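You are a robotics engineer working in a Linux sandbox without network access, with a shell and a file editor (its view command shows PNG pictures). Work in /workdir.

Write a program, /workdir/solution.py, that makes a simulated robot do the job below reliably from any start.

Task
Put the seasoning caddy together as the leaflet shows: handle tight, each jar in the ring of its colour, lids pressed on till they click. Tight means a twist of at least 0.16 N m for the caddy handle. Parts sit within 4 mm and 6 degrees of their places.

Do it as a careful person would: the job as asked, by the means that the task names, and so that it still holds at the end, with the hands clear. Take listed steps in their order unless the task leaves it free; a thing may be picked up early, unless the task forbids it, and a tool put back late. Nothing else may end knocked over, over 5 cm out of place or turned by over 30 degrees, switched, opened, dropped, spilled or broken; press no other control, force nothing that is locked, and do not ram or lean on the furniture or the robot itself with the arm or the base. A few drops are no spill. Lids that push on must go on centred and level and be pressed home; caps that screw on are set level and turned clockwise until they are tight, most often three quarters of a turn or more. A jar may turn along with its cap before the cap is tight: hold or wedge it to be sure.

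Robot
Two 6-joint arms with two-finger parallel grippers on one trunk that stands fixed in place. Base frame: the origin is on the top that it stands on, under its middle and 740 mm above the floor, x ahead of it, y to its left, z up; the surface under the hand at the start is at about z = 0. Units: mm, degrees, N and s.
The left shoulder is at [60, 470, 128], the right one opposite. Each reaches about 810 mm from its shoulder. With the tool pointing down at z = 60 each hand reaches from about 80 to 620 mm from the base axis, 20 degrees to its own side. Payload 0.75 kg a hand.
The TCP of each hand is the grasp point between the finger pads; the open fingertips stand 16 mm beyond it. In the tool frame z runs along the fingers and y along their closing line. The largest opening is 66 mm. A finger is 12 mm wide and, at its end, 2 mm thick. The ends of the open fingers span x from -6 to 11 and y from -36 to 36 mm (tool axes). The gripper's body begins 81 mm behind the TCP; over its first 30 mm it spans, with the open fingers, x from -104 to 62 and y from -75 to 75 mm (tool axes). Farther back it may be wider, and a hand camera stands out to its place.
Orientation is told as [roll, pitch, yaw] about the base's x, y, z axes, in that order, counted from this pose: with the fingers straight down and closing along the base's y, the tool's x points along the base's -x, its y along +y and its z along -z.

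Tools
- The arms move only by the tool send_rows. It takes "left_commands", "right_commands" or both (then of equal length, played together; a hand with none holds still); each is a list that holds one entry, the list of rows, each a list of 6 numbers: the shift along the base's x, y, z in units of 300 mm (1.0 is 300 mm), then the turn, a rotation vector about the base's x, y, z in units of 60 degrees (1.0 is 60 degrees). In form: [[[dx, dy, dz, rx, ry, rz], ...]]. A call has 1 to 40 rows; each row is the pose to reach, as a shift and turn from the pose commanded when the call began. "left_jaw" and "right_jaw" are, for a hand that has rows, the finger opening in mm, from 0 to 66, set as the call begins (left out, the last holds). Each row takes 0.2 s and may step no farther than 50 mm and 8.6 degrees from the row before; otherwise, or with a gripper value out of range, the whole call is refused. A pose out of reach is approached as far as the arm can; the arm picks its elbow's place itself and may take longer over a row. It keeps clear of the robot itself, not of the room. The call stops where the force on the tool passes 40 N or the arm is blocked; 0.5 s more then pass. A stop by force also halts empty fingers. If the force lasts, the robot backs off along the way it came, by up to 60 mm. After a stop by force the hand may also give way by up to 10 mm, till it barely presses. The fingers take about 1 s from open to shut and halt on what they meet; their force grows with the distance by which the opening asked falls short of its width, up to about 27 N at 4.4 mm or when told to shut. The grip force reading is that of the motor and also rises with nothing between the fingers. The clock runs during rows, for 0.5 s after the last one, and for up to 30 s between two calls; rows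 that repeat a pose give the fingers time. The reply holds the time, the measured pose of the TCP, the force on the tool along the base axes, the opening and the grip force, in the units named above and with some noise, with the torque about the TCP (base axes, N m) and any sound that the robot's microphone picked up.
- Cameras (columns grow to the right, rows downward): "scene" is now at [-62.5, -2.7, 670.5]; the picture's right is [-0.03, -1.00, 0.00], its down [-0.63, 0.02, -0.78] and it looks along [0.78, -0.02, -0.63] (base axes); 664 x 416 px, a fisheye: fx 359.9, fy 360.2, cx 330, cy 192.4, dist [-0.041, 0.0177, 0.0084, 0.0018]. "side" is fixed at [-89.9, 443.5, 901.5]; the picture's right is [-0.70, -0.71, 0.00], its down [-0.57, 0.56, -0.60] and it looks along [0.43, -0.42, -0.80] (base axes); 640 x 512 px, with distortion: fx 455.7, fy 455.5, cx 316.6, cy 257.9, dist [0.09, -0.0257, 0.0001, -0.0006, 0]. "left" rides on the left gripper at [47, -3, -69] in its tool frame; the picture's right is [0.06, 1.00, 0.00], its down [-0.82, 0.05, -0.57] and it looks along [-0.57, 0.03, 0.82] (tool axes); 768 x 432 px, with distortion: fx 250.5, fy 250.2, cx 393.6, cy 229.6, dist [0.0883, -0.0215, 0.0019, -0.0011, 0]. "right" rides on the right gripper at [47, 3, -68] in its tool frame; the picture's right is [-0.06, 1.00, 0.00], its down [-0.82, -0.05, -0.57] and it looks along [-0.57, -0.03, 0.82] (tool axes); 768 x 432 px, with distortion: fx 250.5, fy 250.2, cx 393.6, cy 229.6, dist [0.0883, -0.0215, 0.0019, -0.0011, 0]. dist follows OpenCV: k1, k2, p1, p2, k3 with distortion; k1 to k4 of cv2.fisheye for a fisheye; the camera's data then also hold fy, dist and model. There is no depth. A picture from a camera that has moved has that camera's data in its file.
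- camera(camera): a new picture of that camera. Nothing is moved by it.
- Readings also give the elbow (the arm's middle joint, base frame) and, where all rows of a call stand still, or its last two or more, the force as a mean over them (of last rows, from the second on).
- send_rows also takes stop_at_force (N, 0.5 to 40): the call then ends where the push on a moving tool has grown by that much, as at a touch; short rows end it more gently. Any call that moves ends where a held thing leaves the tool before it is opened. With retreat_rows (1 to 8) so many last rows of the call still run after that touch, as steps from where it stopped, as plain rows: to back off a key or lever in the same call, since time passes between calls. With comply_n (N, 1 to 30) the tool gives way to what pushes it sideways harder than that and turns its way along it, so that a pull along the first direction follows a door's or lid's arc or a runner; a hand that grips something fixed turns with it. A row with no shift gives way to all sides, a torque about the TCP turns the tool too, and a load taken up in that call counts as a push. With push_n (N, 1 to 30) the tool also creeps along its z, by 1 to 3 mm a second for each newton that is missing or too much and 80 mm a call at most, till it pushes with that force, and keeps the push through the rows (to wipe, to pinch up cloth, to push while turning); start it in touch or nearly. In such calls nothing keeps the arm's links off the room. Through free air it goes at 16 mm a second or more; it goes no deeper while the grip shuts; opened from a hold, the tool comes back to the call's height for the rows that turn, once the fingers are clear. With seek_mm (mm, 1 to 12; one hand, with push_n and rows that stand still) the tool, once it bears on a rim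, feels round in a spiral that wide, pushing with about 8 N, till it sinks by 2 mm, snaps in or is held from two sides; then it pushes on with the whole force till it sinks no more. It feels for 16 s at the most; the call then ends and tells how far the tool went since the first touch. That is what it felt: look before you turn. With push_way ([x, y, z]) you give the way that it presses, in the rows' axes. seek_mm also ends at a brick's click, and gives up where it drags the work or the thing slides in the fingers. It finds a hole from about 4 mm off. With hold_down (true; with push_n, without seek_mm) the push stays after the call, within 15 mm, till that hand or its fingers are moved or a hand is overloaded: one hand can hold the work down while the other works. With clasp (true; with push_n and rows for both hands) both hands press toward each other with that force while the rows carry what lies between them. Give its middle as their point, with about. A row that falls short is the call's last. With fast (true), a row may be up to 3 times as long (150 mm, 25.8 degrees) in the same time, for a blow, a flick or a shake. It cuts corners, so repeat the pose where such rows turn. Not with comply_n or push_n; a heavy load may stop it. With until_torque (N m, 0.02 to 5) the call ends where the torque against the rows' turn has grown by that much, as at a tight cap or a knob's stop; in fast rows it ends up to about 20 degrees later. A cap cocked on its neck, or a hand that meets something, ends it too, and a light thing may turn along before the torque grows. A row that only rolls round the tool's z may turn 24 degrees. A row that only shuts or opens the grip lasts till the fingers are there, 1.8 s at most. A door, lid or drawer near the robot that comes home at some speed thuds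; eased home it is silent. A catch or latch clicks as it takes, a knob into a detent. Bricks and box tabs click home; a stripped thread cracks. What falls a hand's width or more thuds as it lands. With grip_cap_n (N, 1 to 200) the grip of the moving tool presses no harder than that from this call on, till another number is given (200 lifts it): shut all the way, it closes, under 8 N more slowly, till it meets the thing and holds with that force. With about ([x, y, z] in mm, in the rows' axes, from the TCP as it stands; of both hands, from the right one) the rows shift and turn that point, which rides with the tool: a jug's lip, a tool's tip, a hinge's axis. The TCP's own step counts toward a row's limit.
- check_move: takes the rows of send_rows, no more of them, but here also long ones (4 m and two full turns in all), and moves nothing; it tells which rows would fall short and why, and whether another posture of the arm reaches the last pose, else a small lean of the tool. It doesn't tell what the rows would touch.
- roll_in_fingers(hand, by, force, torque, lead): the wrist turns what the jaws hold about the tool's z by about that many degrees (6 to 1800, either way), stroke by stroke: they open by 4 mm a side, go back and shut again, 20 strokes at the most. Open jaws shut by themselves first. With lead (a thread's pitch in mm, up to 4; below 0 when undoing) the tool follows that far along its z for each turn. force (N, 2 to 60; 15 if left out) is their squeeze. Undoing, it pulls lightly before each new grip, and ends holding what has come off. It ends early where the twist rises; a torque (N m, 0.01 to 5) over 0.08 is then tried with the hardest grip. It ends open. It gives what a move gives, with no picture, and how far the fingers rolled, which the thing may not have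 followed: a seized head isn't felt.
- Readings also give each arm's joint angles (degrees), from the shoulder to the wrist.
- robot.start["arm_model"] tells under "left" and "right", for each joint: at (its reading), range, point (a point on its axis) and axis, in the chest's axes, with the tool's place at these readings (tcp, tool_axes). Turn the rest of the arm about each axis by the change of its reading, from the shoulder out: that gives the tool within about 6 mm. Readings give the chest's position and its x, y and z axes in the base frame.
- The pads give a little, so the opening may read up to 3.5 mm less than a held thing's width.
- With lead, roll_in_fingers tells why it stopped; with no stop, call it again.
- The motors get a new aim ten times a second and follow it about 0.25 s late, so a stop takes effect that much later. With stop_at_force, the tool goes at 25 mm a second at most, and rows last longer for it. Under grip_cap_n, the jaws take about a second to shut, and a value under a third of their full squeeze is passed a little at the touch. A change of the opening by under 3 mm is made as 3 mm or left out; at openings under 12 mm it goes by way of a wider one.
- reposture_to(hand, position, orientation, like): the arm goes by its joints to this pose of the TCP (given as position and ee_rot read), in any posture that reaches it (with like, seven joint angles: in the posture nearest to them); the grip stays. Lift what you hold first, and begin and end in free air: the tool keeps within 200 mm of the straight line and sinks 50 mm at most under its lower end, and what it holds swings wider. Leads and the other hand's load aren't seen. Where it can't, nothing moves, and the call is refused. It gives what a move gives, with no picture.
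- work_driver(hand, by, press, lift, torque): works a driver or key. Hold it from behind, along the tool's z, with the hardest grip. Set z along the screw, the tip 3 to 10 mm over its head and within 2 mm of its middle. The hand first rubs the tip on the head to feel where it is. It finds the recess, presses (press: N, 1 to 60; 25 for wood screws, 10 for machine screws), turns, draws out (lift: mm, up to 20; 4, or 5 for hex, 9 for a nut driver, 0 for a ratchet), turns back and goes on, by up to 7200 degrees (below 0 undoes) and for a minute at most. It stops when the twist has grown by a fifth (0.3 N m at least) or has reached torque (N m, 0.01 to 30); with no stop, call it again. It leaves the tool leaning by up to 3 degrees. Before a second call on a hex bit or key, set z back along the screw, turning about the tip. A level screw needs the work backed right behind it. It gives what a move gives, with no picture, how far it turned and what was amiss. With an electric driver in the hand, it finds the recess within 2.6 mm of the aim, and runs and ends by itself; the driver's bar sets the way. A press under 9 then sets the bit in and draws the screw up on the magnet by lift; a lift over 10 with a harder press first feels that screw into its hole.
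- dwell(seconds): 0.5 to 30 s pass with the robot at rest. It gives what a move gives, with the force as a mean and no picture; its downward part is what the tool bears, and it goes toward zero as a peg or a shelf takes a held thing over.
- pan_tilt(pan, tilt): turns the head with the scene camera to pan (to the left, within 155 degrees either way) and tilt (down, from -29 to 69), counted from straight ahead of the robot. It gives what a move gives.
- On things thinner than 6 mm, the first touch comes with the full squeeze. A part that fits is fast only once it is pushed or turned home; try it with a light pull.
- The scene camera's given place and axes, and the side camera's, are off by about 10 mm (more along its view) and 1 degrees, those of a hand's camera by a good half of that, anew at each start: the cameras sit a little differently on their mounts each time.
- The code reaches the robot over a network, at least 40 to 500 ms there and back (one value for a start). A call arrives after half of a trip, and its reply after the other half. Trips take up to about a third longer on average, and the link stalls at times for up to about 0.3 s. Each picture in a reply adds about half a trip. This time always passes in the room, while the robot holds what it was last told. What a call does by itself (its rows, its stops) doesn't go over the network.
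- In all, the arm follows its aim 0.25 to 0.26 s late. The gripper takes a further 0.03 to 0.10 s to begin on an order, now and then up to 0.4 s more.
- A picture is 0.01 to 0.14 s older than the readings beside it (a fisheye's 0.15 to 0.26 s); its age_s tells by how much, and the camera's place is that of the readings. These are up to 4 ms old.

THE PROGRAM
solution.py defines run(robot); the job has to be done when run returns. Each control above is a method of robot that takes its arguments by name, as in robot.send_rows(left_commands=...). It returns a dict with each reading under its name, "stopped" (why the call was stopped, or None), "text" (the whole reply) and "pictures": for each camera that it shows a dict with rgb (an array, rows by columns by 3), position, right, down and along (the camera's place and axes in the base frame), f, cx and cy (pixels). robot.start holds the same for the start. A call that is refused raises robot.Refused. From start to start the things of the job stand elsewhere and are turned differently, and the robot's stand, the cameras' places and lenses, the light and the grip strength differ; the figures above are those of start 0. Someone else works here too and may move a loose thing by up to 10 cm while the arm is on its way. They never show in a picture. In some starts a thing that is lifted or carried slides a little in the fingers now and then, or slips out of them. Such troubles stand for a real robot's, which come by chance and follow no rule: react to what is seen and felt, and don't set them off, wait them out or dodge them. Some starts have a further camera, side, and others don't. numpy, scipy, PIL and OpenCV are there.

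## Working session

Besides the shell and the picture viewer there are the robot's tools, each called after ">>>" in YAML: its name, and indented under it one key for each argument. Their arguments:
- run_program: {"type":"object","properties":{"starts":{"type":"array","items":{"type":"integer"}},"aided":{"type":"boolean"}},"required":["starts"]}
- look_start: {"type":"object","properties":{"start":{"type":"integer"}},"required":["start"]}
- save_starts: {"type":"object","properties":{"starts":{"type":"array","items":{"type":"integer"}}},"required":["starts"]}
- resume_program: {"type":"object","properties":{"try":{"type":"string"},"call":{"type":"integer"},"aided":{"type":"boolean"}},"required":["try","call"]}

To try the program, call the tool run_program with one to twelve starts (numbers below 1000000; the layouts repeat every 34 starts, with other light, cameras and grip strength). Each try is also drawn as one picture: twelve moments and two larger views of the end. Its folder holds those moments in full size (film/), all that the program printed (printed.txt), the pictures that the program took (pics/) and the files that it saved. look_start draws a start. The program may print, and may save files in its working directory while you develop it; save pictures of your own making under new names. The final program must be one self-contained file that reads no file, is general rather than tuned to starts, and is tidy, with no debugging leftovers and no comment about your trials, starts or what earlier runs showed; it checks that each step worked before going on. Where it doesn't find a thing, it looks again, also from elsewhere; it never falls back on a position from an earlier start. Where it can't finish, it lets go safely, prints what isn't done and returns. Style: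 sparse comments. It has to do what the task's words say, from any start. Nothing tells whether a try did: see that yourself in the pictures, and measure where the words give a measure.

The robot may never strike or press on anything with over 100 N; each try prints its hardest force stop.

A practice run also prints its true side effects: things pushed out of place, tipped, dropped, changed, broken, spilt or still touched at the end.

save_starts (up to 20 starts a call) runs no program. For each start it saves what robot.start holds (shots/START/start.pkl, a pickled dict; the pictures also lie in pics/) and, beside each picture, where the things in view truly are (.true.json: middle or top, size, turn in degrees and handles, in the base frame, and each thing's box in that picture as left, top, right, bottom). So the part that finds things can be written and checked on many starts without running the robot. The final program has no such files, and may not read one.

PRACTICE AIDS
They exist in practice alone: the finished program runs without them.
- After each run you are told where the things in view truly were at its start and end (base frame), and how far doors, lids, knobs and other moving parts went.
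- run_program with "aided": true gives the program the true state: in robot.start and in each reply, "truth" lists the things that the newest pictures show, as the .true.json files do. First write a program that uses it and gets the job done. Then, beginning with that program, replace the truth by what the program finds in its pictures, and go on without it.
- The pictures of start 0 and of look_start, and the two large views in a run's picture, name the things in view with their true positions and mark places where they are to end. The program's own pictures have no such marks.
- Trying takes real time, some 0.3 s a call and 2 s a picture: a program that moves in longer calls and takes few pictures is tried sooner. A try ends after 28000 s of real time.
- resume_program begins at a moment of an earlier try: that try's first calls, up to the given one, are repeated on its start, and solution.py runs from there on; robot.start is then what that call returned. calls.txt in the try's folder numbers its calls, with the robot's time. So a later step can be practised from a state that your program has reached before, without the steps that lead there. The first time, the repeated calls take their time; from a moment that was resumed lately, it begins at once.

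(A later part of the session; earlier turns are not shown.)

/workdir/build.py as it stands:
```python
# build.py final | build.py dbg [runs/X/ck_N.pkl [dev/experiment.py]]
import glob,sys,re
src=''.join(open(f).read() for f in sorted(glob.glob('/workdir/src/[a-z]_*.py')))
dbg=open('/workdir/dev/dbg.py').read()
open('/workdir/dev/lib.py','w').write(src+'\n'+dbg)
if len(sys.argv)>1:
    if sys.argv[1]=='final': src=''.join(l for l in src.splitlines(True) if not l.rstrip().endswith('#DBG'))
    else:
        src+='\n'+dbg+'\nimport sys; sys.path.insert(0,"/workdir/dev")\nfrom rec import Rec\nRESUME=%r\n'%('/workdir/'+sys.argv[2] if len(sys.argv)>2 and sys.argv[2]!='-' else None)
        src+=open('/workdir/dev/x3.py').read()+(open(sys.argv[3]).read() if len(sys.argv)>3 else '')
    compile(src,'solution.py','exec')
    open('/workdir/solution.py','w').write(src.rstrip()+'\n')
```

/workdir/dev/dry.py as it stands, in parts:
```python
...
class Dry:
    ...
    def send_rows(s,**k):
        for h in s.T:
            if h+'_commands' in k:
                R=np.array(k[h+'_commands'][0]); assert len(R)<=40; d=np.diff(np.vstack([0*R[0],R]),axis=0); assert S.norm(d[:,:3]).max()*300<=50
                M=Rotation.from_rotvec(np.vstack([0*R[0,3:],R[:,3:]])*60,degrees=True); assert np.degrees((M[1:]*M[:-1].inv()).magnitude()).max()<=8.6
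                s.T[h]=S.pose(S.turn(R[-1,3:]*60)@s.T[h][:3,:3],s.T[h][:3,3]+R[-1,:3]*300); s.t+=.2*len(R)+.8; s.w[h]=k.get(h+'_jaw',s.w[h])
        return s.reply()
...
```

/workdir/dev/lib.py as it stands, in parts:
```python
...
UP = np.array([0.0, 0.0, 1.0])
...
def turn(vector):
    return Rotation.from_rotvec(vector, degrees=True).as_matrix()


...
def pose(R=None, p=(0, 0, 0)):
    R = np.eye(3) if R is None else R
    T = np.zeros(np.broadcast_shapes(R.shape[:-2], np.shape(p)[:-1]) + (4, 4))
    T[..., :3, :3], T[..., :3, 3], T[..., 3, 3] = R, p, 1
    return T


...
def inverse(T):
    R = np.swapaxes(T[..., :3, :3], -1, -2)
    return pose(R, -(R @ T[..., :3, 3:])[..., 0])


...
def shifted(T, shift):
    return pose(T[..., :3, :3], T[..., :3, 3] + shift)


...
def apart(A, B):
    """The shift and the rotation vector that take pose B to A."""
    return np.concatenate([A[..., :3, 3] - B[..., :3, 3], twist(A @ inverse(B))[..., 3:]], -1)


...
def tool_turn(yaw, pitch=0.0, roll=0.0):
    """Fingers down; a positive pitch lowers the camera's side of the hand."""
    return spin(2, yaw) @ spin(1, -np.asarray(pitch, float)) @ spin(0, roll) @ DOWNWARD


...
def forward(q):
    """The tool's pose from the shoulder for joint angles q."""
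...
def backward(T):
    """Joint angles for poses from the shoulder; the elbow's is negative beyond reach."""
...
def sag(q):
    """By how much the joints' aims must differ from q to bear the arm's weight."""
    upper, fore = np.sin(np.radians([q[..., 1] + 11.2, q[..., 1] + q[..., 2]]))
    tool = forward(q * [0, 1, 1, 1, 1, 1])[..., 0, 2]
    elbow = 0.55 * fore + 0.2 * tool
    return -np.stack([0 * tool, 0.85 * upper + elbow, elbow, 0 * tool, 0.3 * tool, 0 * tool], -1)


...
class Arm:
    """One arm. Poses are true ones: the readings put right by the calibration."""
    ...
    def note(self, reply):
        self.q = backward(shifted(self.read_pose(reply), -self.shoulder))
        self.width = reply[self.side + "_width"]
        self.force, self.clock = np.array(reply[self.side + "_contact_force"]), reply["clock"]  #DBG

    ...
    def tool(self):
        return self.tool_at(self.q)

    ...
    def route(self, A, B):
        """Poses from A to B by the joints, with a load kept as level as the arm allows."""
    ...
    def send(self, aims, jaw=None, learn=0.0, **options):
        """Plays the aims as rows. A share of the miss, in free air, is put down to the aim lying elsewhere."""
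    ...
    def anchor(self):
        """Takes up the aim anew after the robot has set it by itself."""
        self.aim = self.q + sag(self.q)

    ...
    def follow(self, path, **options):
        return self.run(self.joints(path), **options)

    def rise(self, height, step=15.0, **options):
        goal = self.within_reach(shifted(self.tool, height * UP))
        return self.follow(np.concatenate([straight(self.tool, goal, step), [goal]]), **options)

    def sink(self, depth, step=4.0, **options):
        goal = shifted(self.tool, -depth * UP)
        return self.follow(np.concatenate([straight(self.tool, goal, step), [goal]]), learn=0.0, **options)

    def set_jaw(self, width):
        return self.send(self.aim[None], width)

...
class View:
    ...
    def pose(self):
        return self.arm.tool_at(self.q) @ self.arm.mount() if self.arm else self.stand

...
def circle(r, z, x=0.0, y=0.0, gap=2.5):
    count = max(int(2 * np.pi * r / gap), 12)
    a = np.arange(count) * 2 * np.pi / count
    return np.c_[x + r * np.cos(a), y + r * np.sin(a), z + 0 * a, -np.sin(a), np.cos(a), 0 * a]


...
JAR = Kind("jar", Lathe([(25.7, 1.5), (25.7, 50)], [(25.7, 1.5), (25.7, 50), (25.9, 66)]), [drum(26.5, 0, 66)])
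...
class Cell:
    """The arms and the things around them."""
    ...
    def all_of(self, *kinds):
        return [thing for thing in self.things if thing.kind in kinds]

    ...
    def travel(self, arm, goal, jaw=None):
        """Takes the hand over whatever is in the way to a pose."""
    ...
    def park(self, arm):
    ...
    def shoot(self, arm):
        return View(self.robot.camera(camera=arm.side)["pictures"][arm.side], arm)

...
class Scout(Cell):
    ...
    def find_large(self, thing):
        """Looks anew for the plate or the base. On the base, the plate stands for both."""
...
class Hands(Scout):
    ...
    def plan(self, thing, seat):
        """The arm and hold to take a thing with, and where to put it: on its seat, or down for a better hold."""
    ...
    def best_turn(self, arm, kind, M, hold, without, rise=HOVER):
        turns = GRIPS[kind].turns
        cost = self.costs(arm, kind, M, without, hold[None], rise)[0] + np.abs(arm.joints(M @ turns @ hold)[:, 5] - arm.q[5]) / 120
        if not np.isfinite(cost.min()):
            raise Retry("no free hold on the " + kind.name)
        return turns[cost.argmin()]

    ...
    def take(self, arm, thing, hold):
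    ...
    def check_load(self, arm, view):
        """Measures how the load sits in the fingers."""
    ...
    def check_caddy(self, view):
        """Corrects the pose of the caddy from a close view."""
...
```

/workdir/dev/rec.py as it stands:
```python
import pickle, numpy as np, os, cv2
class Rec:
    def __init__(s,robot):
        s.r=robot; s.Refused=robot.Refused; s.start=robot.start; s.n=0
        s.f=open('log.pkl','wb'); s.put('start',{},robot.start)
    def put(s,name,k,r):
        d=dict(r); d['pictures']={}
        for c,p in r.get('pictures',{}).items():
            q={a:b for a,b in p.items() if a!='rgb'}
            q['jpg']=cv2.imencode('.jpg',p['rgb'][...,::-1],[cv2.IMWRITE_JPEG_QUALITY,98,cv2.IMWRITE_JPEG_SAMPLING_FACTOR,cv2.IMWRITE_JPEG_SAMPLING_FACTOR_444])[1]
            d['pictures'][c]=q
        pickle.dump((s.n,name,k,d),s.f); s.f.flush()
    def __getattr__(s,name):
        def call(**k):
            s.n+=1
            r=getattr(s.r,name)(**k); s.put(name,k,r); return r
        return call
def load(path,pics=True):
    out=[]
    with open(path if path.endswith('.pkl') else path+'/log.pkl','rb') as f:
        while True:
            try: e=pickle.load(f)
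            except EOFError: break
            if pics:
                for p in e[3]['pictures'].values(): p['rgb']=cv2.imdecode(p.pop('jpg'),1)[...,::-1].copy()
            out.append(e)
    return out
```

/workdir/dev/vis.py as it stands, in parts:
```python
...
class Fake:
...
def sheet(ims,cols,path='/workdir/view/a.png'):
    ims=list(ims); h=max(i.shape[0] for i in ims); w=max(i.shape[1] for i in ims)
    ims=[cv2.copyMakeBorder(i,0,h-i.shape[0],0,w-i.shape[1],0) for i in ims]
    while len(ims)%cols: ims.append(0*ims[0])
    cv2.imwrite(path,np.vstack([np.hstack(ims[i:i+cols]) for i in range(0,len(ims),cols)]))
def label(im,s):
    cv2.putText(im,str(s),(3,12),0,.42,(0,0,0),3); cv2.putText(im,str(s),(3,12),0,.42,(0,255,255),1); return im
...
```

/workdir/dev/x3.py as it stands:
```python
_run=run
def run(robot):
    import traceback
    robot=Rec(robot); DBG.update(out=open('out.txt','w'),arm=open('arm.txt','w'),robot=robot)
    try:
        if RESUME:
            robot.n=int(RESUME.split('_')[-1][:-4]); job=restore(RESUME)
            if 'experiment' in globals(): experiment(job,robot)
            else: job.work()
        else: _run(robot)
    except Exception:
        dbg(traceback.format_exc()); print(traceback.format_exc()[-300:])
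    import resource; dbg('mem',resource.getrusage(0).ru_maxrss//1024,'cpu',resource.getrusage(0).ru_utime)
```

```bash
cd /workdir && cat > dev/t33.py <<'E'
from vis import *
for run in ('runs/012_start5',):
    L=load(run,False)
    for n,name,k,r in L[100:110]: print(r['left_position'],r['left_ee_rot'],r['left_joint angles'],r['left_elbow'],r['chest position'])
    for key in ('left_position','left_ee_rot','left_joint angles','left_elbow'):
        print(key,np.array([r[key] for n,name,k,r in L[60:140]]).std(0))
    print(L[100][3].keys()); print(L[100][3]['text'])
    print(L[0][3]['arm_model']['right'])
E
python3 dev/t33.py
```

```text
[288.3, 408.4, 249.5] [0.0, -0.3, -20.6] [15.1, -23.3, 0.0, 109.1, 0.0, 93.9, -5.6] [-2.0, 486.9, 426.9] [0.1, 0.0, 128.1]
[288.3, 408.4, 249.5] [0.0, -0.3, -20.6] [15.1, -23.3, 0.0, 109.1, 0.0, 93.9, -5.6] [-2.0, 486.9, 426.9] [0.1, 0.0, 128.1]
[288.3, 408.4, 249.5] [0.0, -0.3, -20.6] [15.1, -23.3, 0.0, 109.1, 0.0, 93.9, -5.6] [-2.0, 486.9, 426.9] [0.1, 0.0, 128.1]
[288.3, 408.4, 249.5] [0.0, -0.3, -20.6] [15.1, -23.3, 0.0, 109.1, 0.0, 93.9, -5.6] [-2.0, 486.9, 426.9] [0.1, 0.0, 128.1]
[288.3, 408.4, 249.5] [0.0, -0.3, -20.6] [15.1, -23.3, 0.0, 109.1, 0.0, 93.9, -5.6] [-2.0, 486.9, 426.9] [0.1, 0.0, 128.1]
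[288.3, 408.4, 249.5] [0.0, -0.3, -20.6] [15.1, -23.3, 0.0, 109.1, 0.0, 93.9, -5.6] [-2.0, 486.9, 426.9] [0.1, 0.0, 128.1]
[288.3, 408.4, 249.5] [0.0, -0.3, -20.6] [15.1, -23.3, 0.0, 109.1, 0.0, 93.9, -5.6] [-2.0, 486.9, 426.9] [0.1, 0.0, 128.1]
[288.3, 408.4, 249.5] [0.0, -0.3, -20.6] [15.1, -23.3, 0.0, 109.1, 0.0, 93.9, -5.6] [-2.0, 486.9, 426.9] [0.1, 0.0, 128.1]
[288.3, 408.4, 249.5] [0.0, -0.3, -20.6] [15.1, -23.3, 0.0, 109.1, 0.0, 93.9, -5.6] [-2.0, 486.9, 426.9] [0.1, 0.0, 128.1]
[288.3, 408.4, 249.5] [0.0, -0.3, -20.6] [15.1, -23.3, 0.0, 109.1, 0.0, 93.9, -5.6] [-2.0, 486.9, 426.9] [0.1, 0.0, 128.1]
left_position [0.   0.03 0.  ]
left_ee_rot [0. 0. 0.]
left_joint angles [0.03 0.   0.   0.   0.   0.   0.  ]
left_elbow [0. 0. 0.]
dict_keys(['stopped', 'text', 'clock', 'left_position', 'left_ee_rot', 'left_contact_force', 'left_wrist_torque', 'left_width', 'left_finger_force', 'left_joint angles', 'left_elbow', 'right_position', 'right_ee_rot', 'right_contact_force', 'right_wrist_torque', 'right_width', 'right_finger_force', 'right_joint angles', 'right_elbow', "right joints allow a turn about the tool's z of", 'chest position', 'chest axes', 'head pan, tilt', 'pictures'])
clock: 231.9
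left_position: [288.3, 408.4, 249.5]
left_ee_rot: [0.0, -0.3, -20.6]
left_contact_force: [0.0, 0.0, -0.7]
left_wrist_torque: [-0.01, 0.02, 0.02]
left_width: 66.1
left_finger_force: 0.0
left_joint angles: [15.1, -23.3, 0.0, 109.1, 0.0, 93.9, -5.6]
left_elbow: [-2.0, 486.9, 426.9]
right_position: [323.7, -333.1, 128.8]
right_ee_rot: [-0.7, 1.7, -30.3]
right_contact_force: [5.0, 3.5, 0.3]
right_wrist_torque: [0.0, -0.06, -0.08]
right_width: 66.1
right_finger_force: 0.0
right_joint angles: [26.7, -7.3, 0.0, 117.7, 1.2, 71.1, 56.5]
right_elbow: [79.1, -461.0, 433.0]
right joints allow a turn about the tool's z of: [110.0, -230.0]
chest position: [0.1, 0.0, 128.1]
chest axes: [[1.0, 0.0, 0.0], [0.0, 1.0, 0.0], [0.0, 0.0, 1.0]]
head pan, tilt: [-8.1, 58.2]
{'at': [5.29, -7.77, 0.0, 88.84, 0.03, 100.07, 5.17], 'range': [[-175.0, 175.0], [-104.0, 70.0], [0.0, 0.0], [2.0, 178.0], [-175.0, 175.0], [-105.0, 126.0], [-175.0, 175.0]], 'point': [[60.0, -470.0, -48.0], [60.0, -470.0, 0.0], [60.0, -470.0, 0.0], [78.3, -468.3, 305.3], [275.1, -450.1, 336.4], [373.4, -441.0, 351.9], [371.4, -441.1, 247.2]], 'axis': [[0.0, 0.0, 1.0], [-0.0922, 0.9957, 0.0], [0.0, 0.0, 0.0], [-0.0922, 0.9957, 0.0], [0.9837, 0.0911, 0.1553], [-0.0923, 0.9957, 0.0005], [-0.0197, -0.0013, -0.9998]], 'slides': [False, False, False, False, False, False, False], 'tcp': [369.6, -441.2, 152.2], 'tool_axes': [[-0.9998, -0.0013, 0.0189], [-0.0014, 1.0, -0.0013], [-0.0189, -0.0013, -0.9998]]}
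```

```bash
cd /workdir && cat > dev/t34.py <<'E'
from vis import *
run='runs/012_start5'
L=load(run,False); st=load(run)[0][3]; arm=Arm(Fake(st),'right'); T=forward(arm.aim); last=None
for n,name,k,r in L:
    if name=='send_rows' and 'right_commands' in k:
        row=np.array(k['right_commands'][0][-1]); T=pose(turn(row[3:]*60)@T[:3,:3],T[:3,3]+300*row[:3]); arm.note(r); a=backward(T)
        if 36<=n<=58:
            f=lambda v:' '.join(f'{100*x:4.0f}' for x in v)
            print(n,'daim',f(a-last[0]),' dq',f(arm.q-last[1]),' lead',f(a-arm.q-sag(arm.q)),' F',r['right_contact_force'])
        last=a,arm.q
E
python3 dev/t34.py
```

```text
36 daim -120 -120  119  119 -119  122  dq -106  -55   53  124  -80  107  lead  -25  -70   36    3  -37   22  F [3.9, 7.8, -0.7]
37 daim  104  130  -96  -96   41 -154  dq   46    2    1  -74    1  -98  lead   33   59  -61  -19    3  -34  F [-3.1, -4.4, -1.8]
38 daim   30   50  -26  -17   23  -27  dq   41   36   -7  -30   12  -23  lead   22   73  -81   -6   14  -38  F [-3.6, -6.5, -1.2]
39 daim  -51   14  -19   32   12    0  dq    3    3    4   -3  -16    4  lead  -32   84 -104   29   42  -42  F [-3.8, -5.6, -0.9]
40 daim  -14   11  -23   16   28   -7  dq   -9   54  -72   35   60  -27  lead  -36   42  -55   10   10  -22  F [-3.7, -4.6, -1.9]
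41 daim    0 -129  123  -38  -52   66  dq   -7   -2   14  -13  -19    6  lead  -29  -85   54  -15  -23   38  F [3.4, 7.7, 0.8]
42 daim    0  -41   34   -6  -12   13  dq   -3  -46   61    1  -47   37  lead  -27  -81   27  -22   12   14  F [4.4, 7.9, 0.3]
43 daim  170  202   11 -129  200  103  dq  111   56   21 -141  179   88  lead   33   65   16   -9   32   30  F [1.1, 0.5, 2.5]
44 daim -130 -128 -118  132 -144 -139  dq  -72   -5  -81  114  -87  -93  lead  -25  -57  -19    9  -24  -16  F [-2.1, -2.4, -2.7]
45 daim  -34  -47  111   21  -58  -18  dq  -23    3   18   23  -50  -18  lead  -36 -107   73    7  -32  -15  F [3.8, 6.8, 0.6]
46 daim  -11  -49   16   -0   -8    0  dq   -1  -58   34   -2  -18   10  lead  -45 -100   55    9  -21  -25  F [4.2, 6.7, 1.5]
47 daim  -10   94  -93    0   31  -10  dq   -5   -1   -1    0    2   -5  lead  -51   -5  -37    9    7  -30  F [-2.3, -2.4, -2.6]
48 daim   -5    9  -17    0    8   -5  dq   -1    3   -8    0    5   -1  lead  -54    1  -46    9   10  -34  F [-1.8, -2.8, -1.2]
49 daim   -0    6   -9   -0    0   -0  dq   -3   -2    5    0   -3   -3  lead  -52    9  -59    9   13  -31  F [-2.2, -2.1, -1.2]
50 daim  -50 -120 -136 -155  -69  174  dq  -58  -68  -95 -144  -75  124  lead  -44  -43  -99   -2   21   18  F [0.1, -0.6, -4.6]
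51 daim   88  147  149  143   88 -153  dq   28   42   37  117   74  -88  lead   16   62   13   24   35  -46  F [0.3, 0.5, 2.3]
52 daim   29   33   46   28    7  -37  dq   32   40   58   46   13  -28  lead   12   54   -0    6   28  -55  F [0.8, -1.2, 1.3]
53 daim    0  -91  -91  -39  -26   -9  dq    7    2    3  -19  -31  -29  lead    6  -38  -95  -14   33  -36  F [-0.4, -0.7, -3.8]
54 daim  -50   -8  -17    0   46   66  dq    3   -2  -52  -10   57    5  lead  -47  -44  -61   -4   23   25  F [1.2, 0.4, -3.4]
55 daim  -13   -7  111   29  -52   15  dq  -10    4   -7   20   -2   16  lead  -51  -55   58    5  -28   25  F [1.4, 2.4, -0.2]
56 daim    0  -10   43  -29  -29   -0  dq  -22   -6   34   -3  -38    8  lead  -28  -59   67  -21  -19   16  F [3.3, 5.5, 1.4]
57 daim  186  171    6  109  -36 -121  dq  132   38   59   64  -63  -83  lead   26   75   14   24    7  -21  F [0.8, 0.4, 3.3]
58 daim -135 -119 -121  -80   83  108  dq  -83   -0  -43  -43   76   87  lead  -26  -45  -65  -13   14   -0  F [-0.3, -0.1, -2.1]
```

```bash
cd /workdir && cat > dev/plot_tmp.py <<'E'
E
cat > dev/t35.py <<'E'
from vis import *
def jac(q):
    T=forward(q); return np.array([apart(forward(q+.01*e),T)/.01 for e in np.eye(6)])*np.r_[[180/np.pi/1000]*3,[1]*3]
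ims=[]
for run in ('runs/012_start5','runs/012_start12'):
    L=load(run,False); st=load(run)[0][3]; arm=Arm(Fake(st),'right'); T=forward(arm.aim); R=[]
    for n,name,k,r in L:
        if name=='send_rows' and 'right_commands' in k:
            row=np.array(k['right_commands'][0][-1]); T=pose(turn(row[3:]*60)@T[:3,:3],T[:3,3]+300*row[:3]); arm.note(r); a=backward(T)
            if 36<=n<=70: R.append(np.r_[a-arm.q-sag(arm.q),-jac(arm.q)@np.r_[r['right_contact_force'],r['right_wrist_torque']]])
    R=np.array(R)
    for j in range(6):
        x,y=R[:,j],R[:,6+j]; c=np.polyfit(x,y,1); im=np.full((210,210,3),255,np.uint8); sx=np.abs(x).max()*1.1; sy=np.abs(y).max()*1.1
        for a,b in zip(x,y): cv2.circle(im,(int(105+100*a/sx),int(105-100*b/sy)),2,(0,0,0),-1)
        cv2.rectangle(im,(0,0),(209,209),(200,200,200)); ims.append(label(im,f'j{j} x{sx:.2f} y{sy:.2f}'))
        print(j,'kp Nm/deg',c[0].round(2),'resid deg',(np.std(y-np.polyval(c,x))/c[0]).round(2))
sheet(ims,6)
E
python3 dev/t35.py
```

```text
0 kp Nm/deg 0.48 resid deg 0.51
1 kp Nm/deg 0.33 resid deg 2.5
2 kp Nm/deg 2.79 resid deg 0.32
3 kp Nm/deg 0.0 resid deg 207.97
4 kp Nm/deg -1.21 resid deg -0.84
5 kp Nm/deg 0.16 resid deg 0.24
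0 kp Nm/deg 0.62 resid deg 0.31
1 kp Nm/deg 0.53 resid deg 1.13
2 kp Nm/deg 2.18 resid deg 0.44
3 kp Nm/deg -0.12 resid deg -0.93
4 kp Nm/deg 1.21 resid deg 0.7
5 kp Nm/deg 0.15 resid deg 0.24
```

View /workdir/view/a.png

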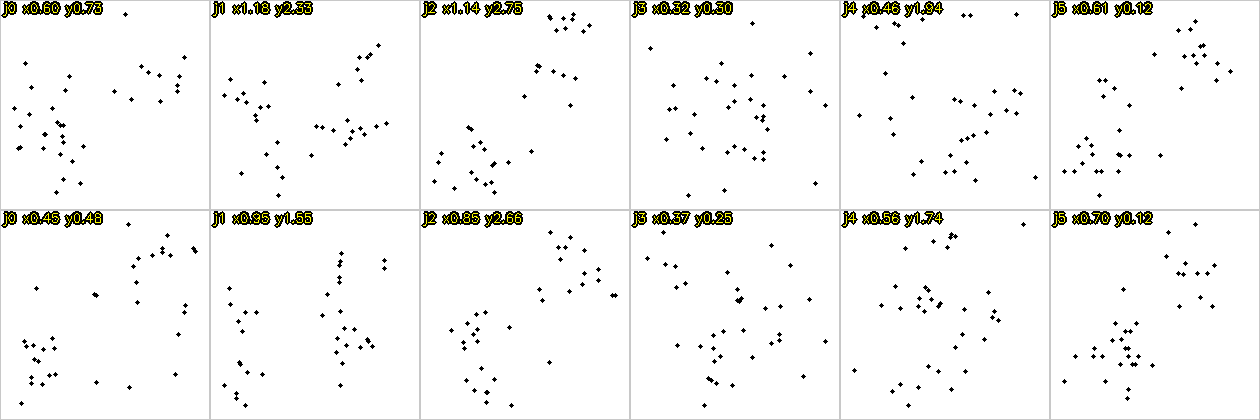

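```bash
cd /workdir && cat > dev/e2.py <<'E'
def _run(robot):
    c=Cell(robot); c.park(c.arms[1]); c.park(c.arms[0]); arm=c.arms[1]
    G=pose(tool_turn(40),(300,-100,150)); arm.follow(arm.route(arm.tool,G)); q0=arm.q; T0=arm.tool
    def go(tag,rows):
        arm.note(robot.send_rows(right_commands=[[[float(v) for v in np.array(r)/[300,300,300,60,60,60]] for r in rows]]))
        dbg(tag,(100*(arm.q-q0)).round(),apart(arm.tool,T0),arm.force)
    Z=[0]*6
    for i in range(8): go('zero',[Z])
    for i in range(4): go('zero10',[Z]*10)
    for i in range(30): go('down.5',[[0,0,-.5,0,0,0]])
    for i in range(14): go('tan.5',[[-.42,.27,0,0,0,0]])
    for i in range(30): go('out.5',[[.27,.42,0,0,0,0]])
E
python3 build.py dbg - dev/e2.py
```

```text
(no output)
```

>>> run_program:
  starts: [5]

```text
start 5: the program ran to its end; ended at 92 s after 89 calls; force stops 0; side effects: none; picture: runs/013_start5/film.png
truly, at the start (base frame, mm): caddy base middle [300.0, -130.0, 31.0], turned -90.0 degrees; brass spacer middle [167.0, 232.0, 13.0], turned -54.0 degrees; brass spacer middle [440.0, 229.0, 23.0], turned -114.0 degrees; brass spacer middle [515.0, 274.0, 13.0], turned -156.0 degrees; brass spacer middle [331.0, 305.0, 13.0], turned 80.0 degrees; jar holder plate middle [325.0, 110.0, 23.0], turned -90.0 degrees; chilli flake jar middle [446.0, -231.0, 38.0], turned -152.0 degrees; seasoning spoon middle [420.0, -310.0, 65.0], turned -90.0 degrees; sugar jar middle [288.0, -382.0, 43.0], turned 77.0 degrees; seasoning spoon middle [420.0, -380.0, 65.0], turned -90.0 degrees; peanut jar middle [340.0, -456.0, 43.0], turned -90.0 degrees; seasoning spoon middle [420.0, -450.0, 65.0], turned -90.0 degrees; green chilli jar middle [268.0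, -603.0, 33.0], turned 141.0 degrees; seasoning spoon middle [420.0, -520.0, 65.0], turned -90.0 degrees; caddy handle middle [492.0, 149.0, 12.0], turned 141.0 degrees; jar lid middle [251.0, -463.0, 23.0], turned 5.0 degrees
truly, at the end (base frame, mm): caddy base middle [300.0, -130.0, 31.0], turned -90.0 degrees; brass spacer middle [167.0, 232.0, 13.0], turned -54.0 degrees; brass spacer middle [440.0, 229.0, 23.0], turned -114.0 degrees; brass spacer middle [515.0, 274.0, 13.0], turned -156.0 degrees; brass spacer middle [331.0, 305.0, 13.0], turned 80.0 degrees; jar holder plate middle [325.0, 110.0, 23.0], turned -90.0 degrees; chilli flake jar middle [446.0, -231.0, 38.0], turned -152.0 degrees; seasoning spoon middle [420.0, -310.0, 65.0], turned -90.0 degrees; sugar jar middle [288.0, -382.0, 43.0], turned 77.0 degrees; seasoning spoon middle [420.0, -380.0, 65.0], turned -90.0 degrees; peanut jar middle [340.0, -456.0, 43.0], turned -90.0 degrees; seasoning spoon middle [420.0, -450.0, 65.0], turned -90.0 degrees; green chilli jar middle [268.0, -603.0, 33.0], turned 141.0 degrees; seasoning spoon middle [420.0, -520.0, 65.0], turned -90.0 degrees; caddy handle middle [492.0, 149.0, 12.0], turned 141.0 degrees; jar lid middle [251.0, -463.0, 23.0], turned 5.0 degrees
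```

```bash
cd /workdir && cut -d' ' -f2- runs/013_start5/out.txt | sed 's/\.0//g' | cut -d']' -f1,2 | awk '{printf "%-62s%s", $0, (NR%2?"":"\n")}'
```

```text
  travel right [290 -409 250] margin 9.58                       travel left [290 409 250] margin 70                         
zero [-3 47 -73 -4 49 -2] [1.2 1.2 0.2 -0.2 0.1 0             zero [-2 48 -77 -4 51 -1] [1.2 1.3 0.3 -0.2 0.1 0             
zero [-3 51 -81 -4 53 -2] [1.3 1.4 0.3 -0.2 0.1 0             zero [-3 53 -87 -4 56 -2] [1.4 1.5 0.4 -0.2 0.1 0             
zero [-2 54 -91 -4 58 -2] [1.4 1.6 0.5 -0.2 0.1 0             zero [-3 57 -95 -4 60 -2] [1.5 1.7 0.5 -0.2 0.1 0             
zero [-2 49 -83 -7 46 -1] [1.5 1.6 0.5 -0.1 0 0               zero [-6 49 -82 3 43 -6] [1.5 1.7 0.5 -0.1 0.1 0              
zero10 [-5 53 -90 3 47 -6] [1.6 1.9 0.6 -0.1 0.1 0            zero10 [-7 56 -96 3 49 -7] [1.8 2 0.6 -0.1 0.1 0              
zero10 [-6 58 -98 3 50 -6] [1.8 2.1 0.6 -0.1 0.1 0            zero10 [-4 70 -118 3 57 -4] [2 2.7 0.7 -0.1 0.1 0             
down.5 [-4 70 -118 3 57 -4] [2 2.7 0.7 -0.1 0.1 0             down.5 [-4 70 -118 3 57 -4] [2 2.7 0.7 -0.1 0.1 0             
down.5 [-4 70 -118 3 57 -4] [2 2.7 0.7 -0.1 0.1 0             down.5 [-2 68 -113 0 45 -2] [2.1 2.9 0.6 0 0 0                
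down.5 [-3 74 -120 3 56 -3] [2 2.9 0.5 -0.1 0.1 0             down.5 [-2 72 -118 0 45 -2] [2.2 3.1 0.5 0 0 0                
down.5 [-1 68 -105 4 15 -2] [2.3 3.6 0.2 0.2 -0.1 0           down.5 [-2 68 -80 4 -10 -2] [2.2 3.4 -1.1 0.2 -0.1 0          
down.5 [4 69 -80 -6 -8 5] [2.1 3.4 -1.2 0.1 -0.2 0            down.5 [4 69 -78 -6 -10 5] [2.1 3.4 -1.3 0.1 -0.2 0           
down.5 [4 69 -78 -6 -10 5] [2.1 3.4 -1.3 0.1 -0.2 0           down.5 [0 71 -79 1 -24 0] [2.4 3.8 -1.4 0.3 -0.2 0            
down.5 [0 70 -73 1 -28 -1] [2.4 3.7 -1.6 0.3 -0.2 0           down.5 [1 71 -73 1 -30 1] [2.3 3.8 -1.7 0.3 -0.2 0            
down.5 [4 70 -67 -5 -53 5] [2.6 4.3 -1.9 0.4 -0.3 0           down.5 [5 72 -67 -5 -56 6] [2.6 4.4 -2.1 0.4 -0.3 0           
down.5 [6 70 -56 -5 -65 7] [2.4 4.3 -2.5 0.4 -0.3 0           down.5 [5 77 -64 -2 -54 5] [2.4 4.3 -2.6 0.3 -0.2 0           
down.5 [8 76 -46 -5 -81 9] [2.4 4.5 -3.5 0.4 -0.3 0           down.5 [7 76 -41 -5 -85 8] [2.4 4.4 -3.7 0.4 -0.3 0           
down.5 [6 80 -22 -2 -99 6] [2.2 4.1 -5 0.3 -0.2 0             down.5 [6 78 -15 -2 -104 7] [2.1 4 -5.2 0.3 -0.2 0            
down.5 [7 77 -11 -2 -108 8] [2 4 -5.4 0.3 -0.2 0              down.5 [8 78 -1 -2 -119 9] [1.9 4 -6 0.3 -0.2 0               
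down.5 [12 77 26 -5 -154 12] [1.8 4.1 -7.3 0.4 -0.3 0         down.5 [10 83 22 -2 -146 10] [1.8 4 -7.5 0.3 -0.2 0           
down.5 [11 82 25 -2 -148 11] [1.7 4 -7.6 0.3 -0.2 0           down.5 [11 84 32 -2 -157 11] [1.7 4 -8.1 0.3 -0.2 0           
down.5 [10 79 45 2 -188 9] [1.9 4.4 -8.4 0.5 -0.3 0           down.5 [12 86 49 -5 -185 3] [1.8 4.2 -9.1 0.4 -0.3 0.1        
tan.5 [13 86 53 -5 -189 4] [1.7 4.2 -9.3 0.4 -0.3 0.1         tan.5 [12 90 49 -2 -179 3] [1.6 4.1 -9.4 0.3 -0.2 0.1         
tan.5 [15 90 52 -2 -183 15] [1.4 4.2 -9.6 0.3 -0.2 0          tan.5 [19 93 51 -5 -195 20] [1.5 4.7 -9.8 0.4 -0.3 0          
tan.5 [34 97 52 -2 -190 34] [0.3 5.2 -10.1 0.3 -0.2 0         tan.5 [35 94 57 -2 -193 35] [0.2 5.1 -10.2 0.3 -0.2 0         
tan.5 [40 92 62 -2 -196 40] [-0.2 5.2 -10.3 0.3 -0.2 0        tan.5 [41 95 64 1 -191 41] [-0.5 5.1 -10.6 0.3 -0.2 0         
tan.5 [51 94 65 1 -191 51] [-1.2 5.5 -10.6 0.3 -0.2 0         tan.5 [51 95 66 1 -193 51] [-1.2 5.5 -10.7 0.3 -0.2 0         
tan.5 [72 101 52 -6 -173 73] [-2.4 6.2 -10.5 0.1 -0.2 0       tan.5 [72 101 52 -6 -173 73] [-2.4 6.2 -10.5 0.1 -0.2 0       
tan.5 [73 103 51 -6 -174 74] [-2.4 6.3 -10.6 0.1 -0.2 0       tan.5 [74 102 53 -6 -174 85] [-2.5 6.3 -10.6 0.1 -0.2 -0.1    
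out.5 [75 104 50 -6 -173 76] [-2.5 6.4 -10.6 0.1 -0.2 0       out.5 [75 106 48 -6 -173 76] [-2.5 6.5 -10.6 0.1 -0.2 0       
out.5 [75 112 44 -3 -166 76] [-2.6 6.5 -10.9 0.1 -0.1 0       out.5 [78 121 40 -7 -149 79] [-2.9 6.2 -11.4 -0.1 0 0         
out.5 [80 146 13 -7 -147 81] [-2.4 7.3 -12 -0.1 0 0           out.5 [81 148 10 -7 -145 82] [-2.4 7.4 -11.9 -0.1 0 0         
out.5 [80 150 6 -7 -143 81] [-2.3 7.5 -11.9 -0.1 0 0          out.5 [82 155 6 -7 -149 83] [-2.3 7.7 -12.3 -0.1 0 0          
out.5 [82 173 -22 -7 -139 83] [-1.8 8.5 -12.3 -0.1 0 0        out.5 [85 198 -69 -7 -117 86] [-1.3 9.8 -11.8 -0.1 0 0        
out.5 [86 200 -71 -7 -116 87] [-1.3 9.9 -11.8 -0.1 0 0        out.5 [81 211 -79 -4 -110 82] [-1 9.9 -12.3 -0.2 0.1 0        
out.5 [83 224 -104 -7 -107 84] [-0.5 10.8 -12 -0.1 0 0        out.5 [80 252 -132 -7 -108 82] [0.4 11.8 -12.8 -0.1 0 0       
out.5 [81 254 -136 -7 -105 82] [0.4 11.9 -12.7 -0.1 0 0       out.5 [82 255 -140 -7 -103 83] [0.4 12 -12.6 -0.1 0 0         
out.5 [87 257 -143 -7 -102 88] [0.1 12.3 -12.6 -0.1 0 0       out.5 [93 260 -151 -7 -96 94] [-0.2 12.7 -12.4 -0.1 0 0       
out.5 [92 281 -189 -7 -79 93] [0.5 13.6 -12.1 -0.1 0 0        out.5 [92 285 -197 -7 -75 93] [0.6 13.8 -12 -0.1 0 0          
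out.5 [92 286 -200 -7 -74 94] [0.6 13.9 -12 -0.1 0 0          out.5 [93 293 -198 -7 -82 94] [0.7 14.1 -12.6 -0.1 0 0        
out.5 [91 321 -249 -7 -60 92] [1.6 15.3 -12.2 -0.1 0 0        out.5 [93 316 -243 -10 -70 95] [1.6 15.4 -12.1 -0.1 -0.1 0    
out.5 [89 318 -246 0 -72 89] [1.7 15.6 -12.1 0 0 0            out.5 [96 334 -261 -7 -60 97] [1.6 16 -12.6 -0.1 0 0          
out.5 [96 345 -282 -7 -50 97] [1.9 16.5 -12.4 -0.1 0 0        out.5 [94 372 -314 -7 -46 95] [2.7 17.5 -12.9 -0.1 0 0        
out.5 [94 374 -318 -7 -44 95] [2.8 17.6 -12.9 -0.1 0 0        out.5 [94 376 -322 -7 -41 95] [2.8 17.7 -12.8 -0.1 0 0        
mem 90 cpu 0.37                                               
```

```bash
cd /workdir && cat > dev/e2.py <<'E'
def _run(robot):
    c=Cell(robot); c.park(c.arms[1]); c.park(c.arms[0]); arm=c.arms[1]
    G=pose(tool_turn(40),(300,-100,150)); arm.follow(arm.route(arm.tool,G)); robot.dwell(seconds=8); arm.set_jaw(66)
    tan,out=np.array([-.84,.54,0]),np.array([.54,.84,0])
    def seq(tag,n,fn,way):
        T0=arm.tool; v=[]
        for i in range(n):
            arm.send(fn()); v.append(apart(arm.tool,T0)[:3]@way)
        dbg(tag,np.diff(np.r_[0,v]))
    def cart(d,jig):
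        def f():
            a=backward(shifted(forward(arm.aim),d)); return np.array([a+[0,0,0,0,0,jig],a])
        return f
    seq('tan jig',20,cart(.5*tan,4),tan)
    seq('tan',20,cart(.5*tan,0),tan)
    seq('out jig',24,cart(.5*out,4),out)
    seq('out',20,cart(.5*out,0),out)
    for jig in (0,4):
      for j,way in ((3,tan),(4,out)):
        for s in (1,-1):
            seq(f'j{j} {s} jig{jig}',12,lambda: np.array([arm.aim+.1*s*np.eye(6)[j]+[0,0,0,0,0,jig],arm.aim+.1*s*np.eye(6)[j]]),way)
E
python3 build.py dbg - dev/e2.py
```

```text
(no output)
```

>>> run_program:
  starts: [5]

```text
start 5: the program ran to its end; ended at 218 s after 185 calls; force stops 0; side effects: none; picture: runs/014_start5/film.png
truly, at the start (base frame, mm): caddy base middle [300.0, -130.0, 31.0], turned -90.0 degrees; brass spacer middle [167.0, 232.0, 13.0], turned -54.0 degrees; brass spacer middle [440.0, 229.0, 23.0], turned -114.0 degrees; brass spacer middle [515.0, 274.0, 13.0], turned -156.0 degrees; brass spacer middle [331.0, 305.0, 13.0], turned 80.0 degrees; jar holder plate middle [325.0, 110.0, 23.0], turned -90.0 degrees; chilli flake jar middle [446.0, -231.0, 38.0], turned -152.0 degrees; seasoning spoon middle [420.0, -310.0, 65.0], turned -90.0 degrees; sugar jar middle [288.0, -382.0, 43.0], turned 77.0 degrees; seasoning spoon middle [420.0, -380.0, 65.0], turned -90.0 degrees; peanut jar middle [340.0, -456.0, 43.0], turned -90.0 degrees; seasoning spoon middle [420.0, -450.0, 65.0], turned -90.0 degrees; green chilli jar middle [268.0, -603.0, 33.0], turned 141.0 degrees; seasoning spoon middle [420.0, -520.0, 65.0], turned -90.0 degrees; caddy handle middle [492.0, 149.0, 12.0], turned 141.0 degrees; jar lid middle [251.0, -463.0, 23.0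], turned 5.0 degrees
truly, at the end (base frame, mm): caddy base middle [300.0, -130.0, 31.0], turned -90.0 degrees; brass spacer middle [167.0, 232.0, 13.0], turned -54.0 degrees; brass spacer middle [440.0, 229.0, 23.0], turned -114.0 degrees; brass spacer middle [515.0, 274.0, 13.0], turned -156.0 degrees; brass spacer middle [331.0, 305.0, 13.0], turned 80.0 degrees; jar holder plate middle [325.0, 110.0, 23.0], turned -90.0 degrees; chilli flake jar middle [446.0, -231.0, 38.0], turned -152.0 degrees; seasoning spoon middle [420.0, -310.0, 65.0], turned -90.0 degrees; sugar jar middle [288.0, -382.0, 43.0], turned 77.0 degrees; seasoning spoon middle [420.0, -380.0, 65.0], turned -90.0 degrees; peanut jar middle [340.0, -456.0, 43.0], turned -90.0 degrees; seasoning spoon middle [420.0, -450.0, 65.0], turned -90.0 degrees; green chilli jar middle [268.0, -603.0, 33.0], turned 141.0 degrees; seasoning spoon middle [420.0, -520.0, 65.0], turned -90.0 degrees; caddy handle middle [492.0, 149.0, 12.0], turned 141.0 degrees; jar lid middle [251.0, -463.0, 23.0], turned 5.0 degrees
```

```bash
cd /workdir && cut -d' ' -f2- runs/014_start5/out.txt
```

```text
  travel right [290 -409 250] margin 9.58
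  travel left [290 409 250] margin 7.00
tan jig [0 1.5 0.2 0.6 0.9 0.1 0.1 1.8 -0.2 0.1 0.2 1.2 0.2 0.6 0.3 0.4 1.1 0.2 1.0 -0.3]
tan [0.1 0.9 0.1 1.0 1.0 0.1 0.9 0 0.1 0.1 1.3 0.1 1.1 0.3 0.1 0.1 1.2 0.2 0.1 1.2]
out jig [0.5 -0.1 0.2 0 0.5 0.4 1.4 1.2 -0.2 1.2 -0.1 0.4 0 0.2 1.1 1.2 0.4 0.3 1.8 -0.3 0.2 0.8 0.9 1.4]
out [-0.5 0.1 0.1 1.2 1.0 0.2 0.1 0.1 0.2 0 1.1 0.2 0.3 1.3 0.2 0.1 0.1 1.3 0.5 0.1]
j3 1 jig0 [-0.1 0 0 0 1.5 0 0 0 0 1.7 0 0]
j3 -1 jig0 [-0.1 0 0 -0.1 -1.7 0 0.1 0 0 -1.1 0 -0.1]
j4 1 jig0 [0 -0.8 0.1 -0.1 -0.7 -1.1 0.1 -0.4 0 0 -0.1 -2.1]
j4 -1 jig0 [0.1 0.4 0.2 0.1 0.2 0.1 3.2 -0.1 -0.4 0 0.1 0.1]
j3 1 jig4 [0.1 0 0.9 0 0 1.2 0 -0.2 1.4 0 0.3 0.6]
j3 -1 jig4 [0.2 -0.7 0.1 -1.0 0 0 -0.6 -0.6 -0.4 -0.6 -0.3 -0.4]
j4 1 jig4 [-0.4 -0.8 0.3 -0.5 -0.6 0.5 -0.4 -1.5 0.3 -1.2 0 0.1]
j4 -1 jig4 [-0.1 0.2 1.6 -1.6 0.1 1.7 0.6 1.0 -0.4 -0.1 -0.1 1.1]
mem 90 cpu 0.67
```

```bash
cd /workdir
cat > dev/e3.py <<'E'
def adopt(job,robot):
    for a in job.arms: a.note(robot.start); a.anchor(); a.load=None; a.parked=False
    for a in job.arms: a.rise(20)
    job.arms[0].parked=True
def probe(job,arm,seat,turned,n,span,seed=0):
    rng=np.random.default_rng(seed); out=[]
    for i in range(n):
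        if i%8==0:
            job.travel(arm,shifted(seat.pose@turned@inverse(arm.grip),(seat.entry+22)*UP)); view=job.shoot(arm)
            keep=arm.grip; job.check_load(arm,view); 
            if i: arm.grip=keep
            else: job.check_caddy(view)
        off=np.r_[rng.uniform(-span,span,2),0]
        T=shifted(seat.pose@turned@inverse(arm.grip),(seat.entry+4)*UP+off)
        arm.follow(np.array([shifted(T,12*UP),shifted(T,6*UP),T,T])); rows=[]
        for k in range(5):
            M=arm.tool@arm.grip@inverse(turned); rows.append(np.r_[M[:3,3]-seat.pose[:3,3]-seat.entry*UP,arm.force[2]])
            if k==4 or arm.force[2]>6.5: break
            arm.sink(3.5)
        out.append(np.array(rows)); dbg('probe',*rows)
    return out
def experiment(job,robot):
    adopt(job,robot); job.find_large(job.plate)
    seat=[s for s in job.todo[3][1] if s.colour=='white'][0]; jar=[j for j in job.all_of(JAR) if j.colour=='white'][0]
    arm,hold,_=job.plan(jar,seat); job.take(arm,jar,hold)
    turned=job.best_turn(arm,JAR,seat.pose,inverse(arm.grip),[jar],60)
    dbg('tool',(seat.pose@turned@inverse(arm.grip))[:3,:3].T, seat.pose[:3,3])
    pickle.dump(probe(job,arm,seat,turned,48,2.5),open('probe.pkl','wb'))
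E
python3 build.py dbg runs/011_start5/ck_225.pkl dev/e3.py; ls runs/011_start5/ck*
```

```text
runs/011_start5/ck_121.pkl
runs/011_start5/ck_142.pkl
runs/011_start5/ck_164.pkl
runs/011_start5/ck_191.pkl
runs/011_start5/ck_211.pkl
runs/011_start5/ck_221.pkl
runs/011_start5/ck_223.pkl
runs/011_start5/ck_225.pkl
runs/011_start5/ck_258.pkl
runs/011_start5/ck_278.pkl
runs/011_start5/ck_301.pkl
runs/011_start5/ck_74.pkl
runs/011_start5/ck_97.pkl
```

>>> resume_program:
  try: "010_start5"
  call: 180

```text
start 5: the program ran to its end; ended at 684 s after 234 calls; force stops 0; side effects: caddy jar is still touched; picture: runs/015_start5/film.png
truly, at the start (base frame, mm): caddy base middle [300.0, -130.0, 31.0], turned -90.0 degrees; brass spacer middle [167.0, 232.0, 13.0], turned -54.0 degrees; brass spacer middle [440.0, 229.0, 23.0], turned -114.0 degrees; brass spacer middle [515.0, 274.0, 13.0], turned -156.0 degrees; brass spacer middle [331.0, 305.0, 13.0], turned 80.0 degrees; jar holder plate middle [325.0, 110.0, 23.0], turned -90.0 degrees; chilli flake jar middle [446.0, -231.0, 38.0], turned -152.0 degrees; seasoning spoon middle [420.0, -310.0, 65.0], turned -90.0 degrees; sugar jar middle [288.0, -382.0, 43.0], turned 77.0 degrees; seasoning spoon middle [420.0, -380.0, 65.0], turned -90.0 degrees; peanut jar middle [340.0, -456.0, 43.0], turned -90.0 degrees; seasoning spoon middle [420.0, -450.0, 65.0], turned -90.0 degrees; green chilli jar middle [268.0, -603.0, 33.0], turned 141.0 degrees; seasoning spoon middle [420.0, -520.0, 65.0], turned -90.0 degrees; caddy handle middle [492.0, 149.0, 12.0], turned 141.0 degrees; jar lid middle [251.0, -463.0, 23.0], turned 5.0 degrees
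truly, at the end (base frame, mm): caddy base middle [302.0, -128.0, 31.0], turned -88.0 degrees; brass spacer middle [385.0, -206.0, 31.0], turned -129.0 degrees; brass spacer middle [220.0, -51.0, 31.0], turned -151.0 degrees; brass spacer middle [226.0, -211.0, 31.0], turned 114.0 degrees; brass spacer middle [378.0, -44.0, 31.0], turned 56.0 degrees; jar holder plate middle [302.0, -127.0, 37.0], turned -88.0 degrees; chilli flake jar middle [446.0, -231.0, 38.0], turned -152.0 degrees; seasoning spoon middle [420.0, -310.0, 65.0], turned -90.0 degrees; sugar jar middle [266.0, -167.0, 84.0], turned 109.0 degrees; seasoning spoon middle [420.0, -380.0, 65.0], turned -90.0 degrees; peanut jar middle [340.0, -456.0, 43.0], turned -90.0 degrees; seasoning spoon middle [420.0, -450.0, 65.0], turned -90.0 degrees; green chilli jar middle [268.0, -603.0, 33.0], turned 141.0 degrees; seasoning spoon middle [420.0, -520.0, 65.0], turned -90.0 degrees; caddy handle middle [492.0, 149.0, 12.0], turned 141.0 degrees; jar lid middle [251.0, -463.0, 23.0], turned 5.0 degrees
```

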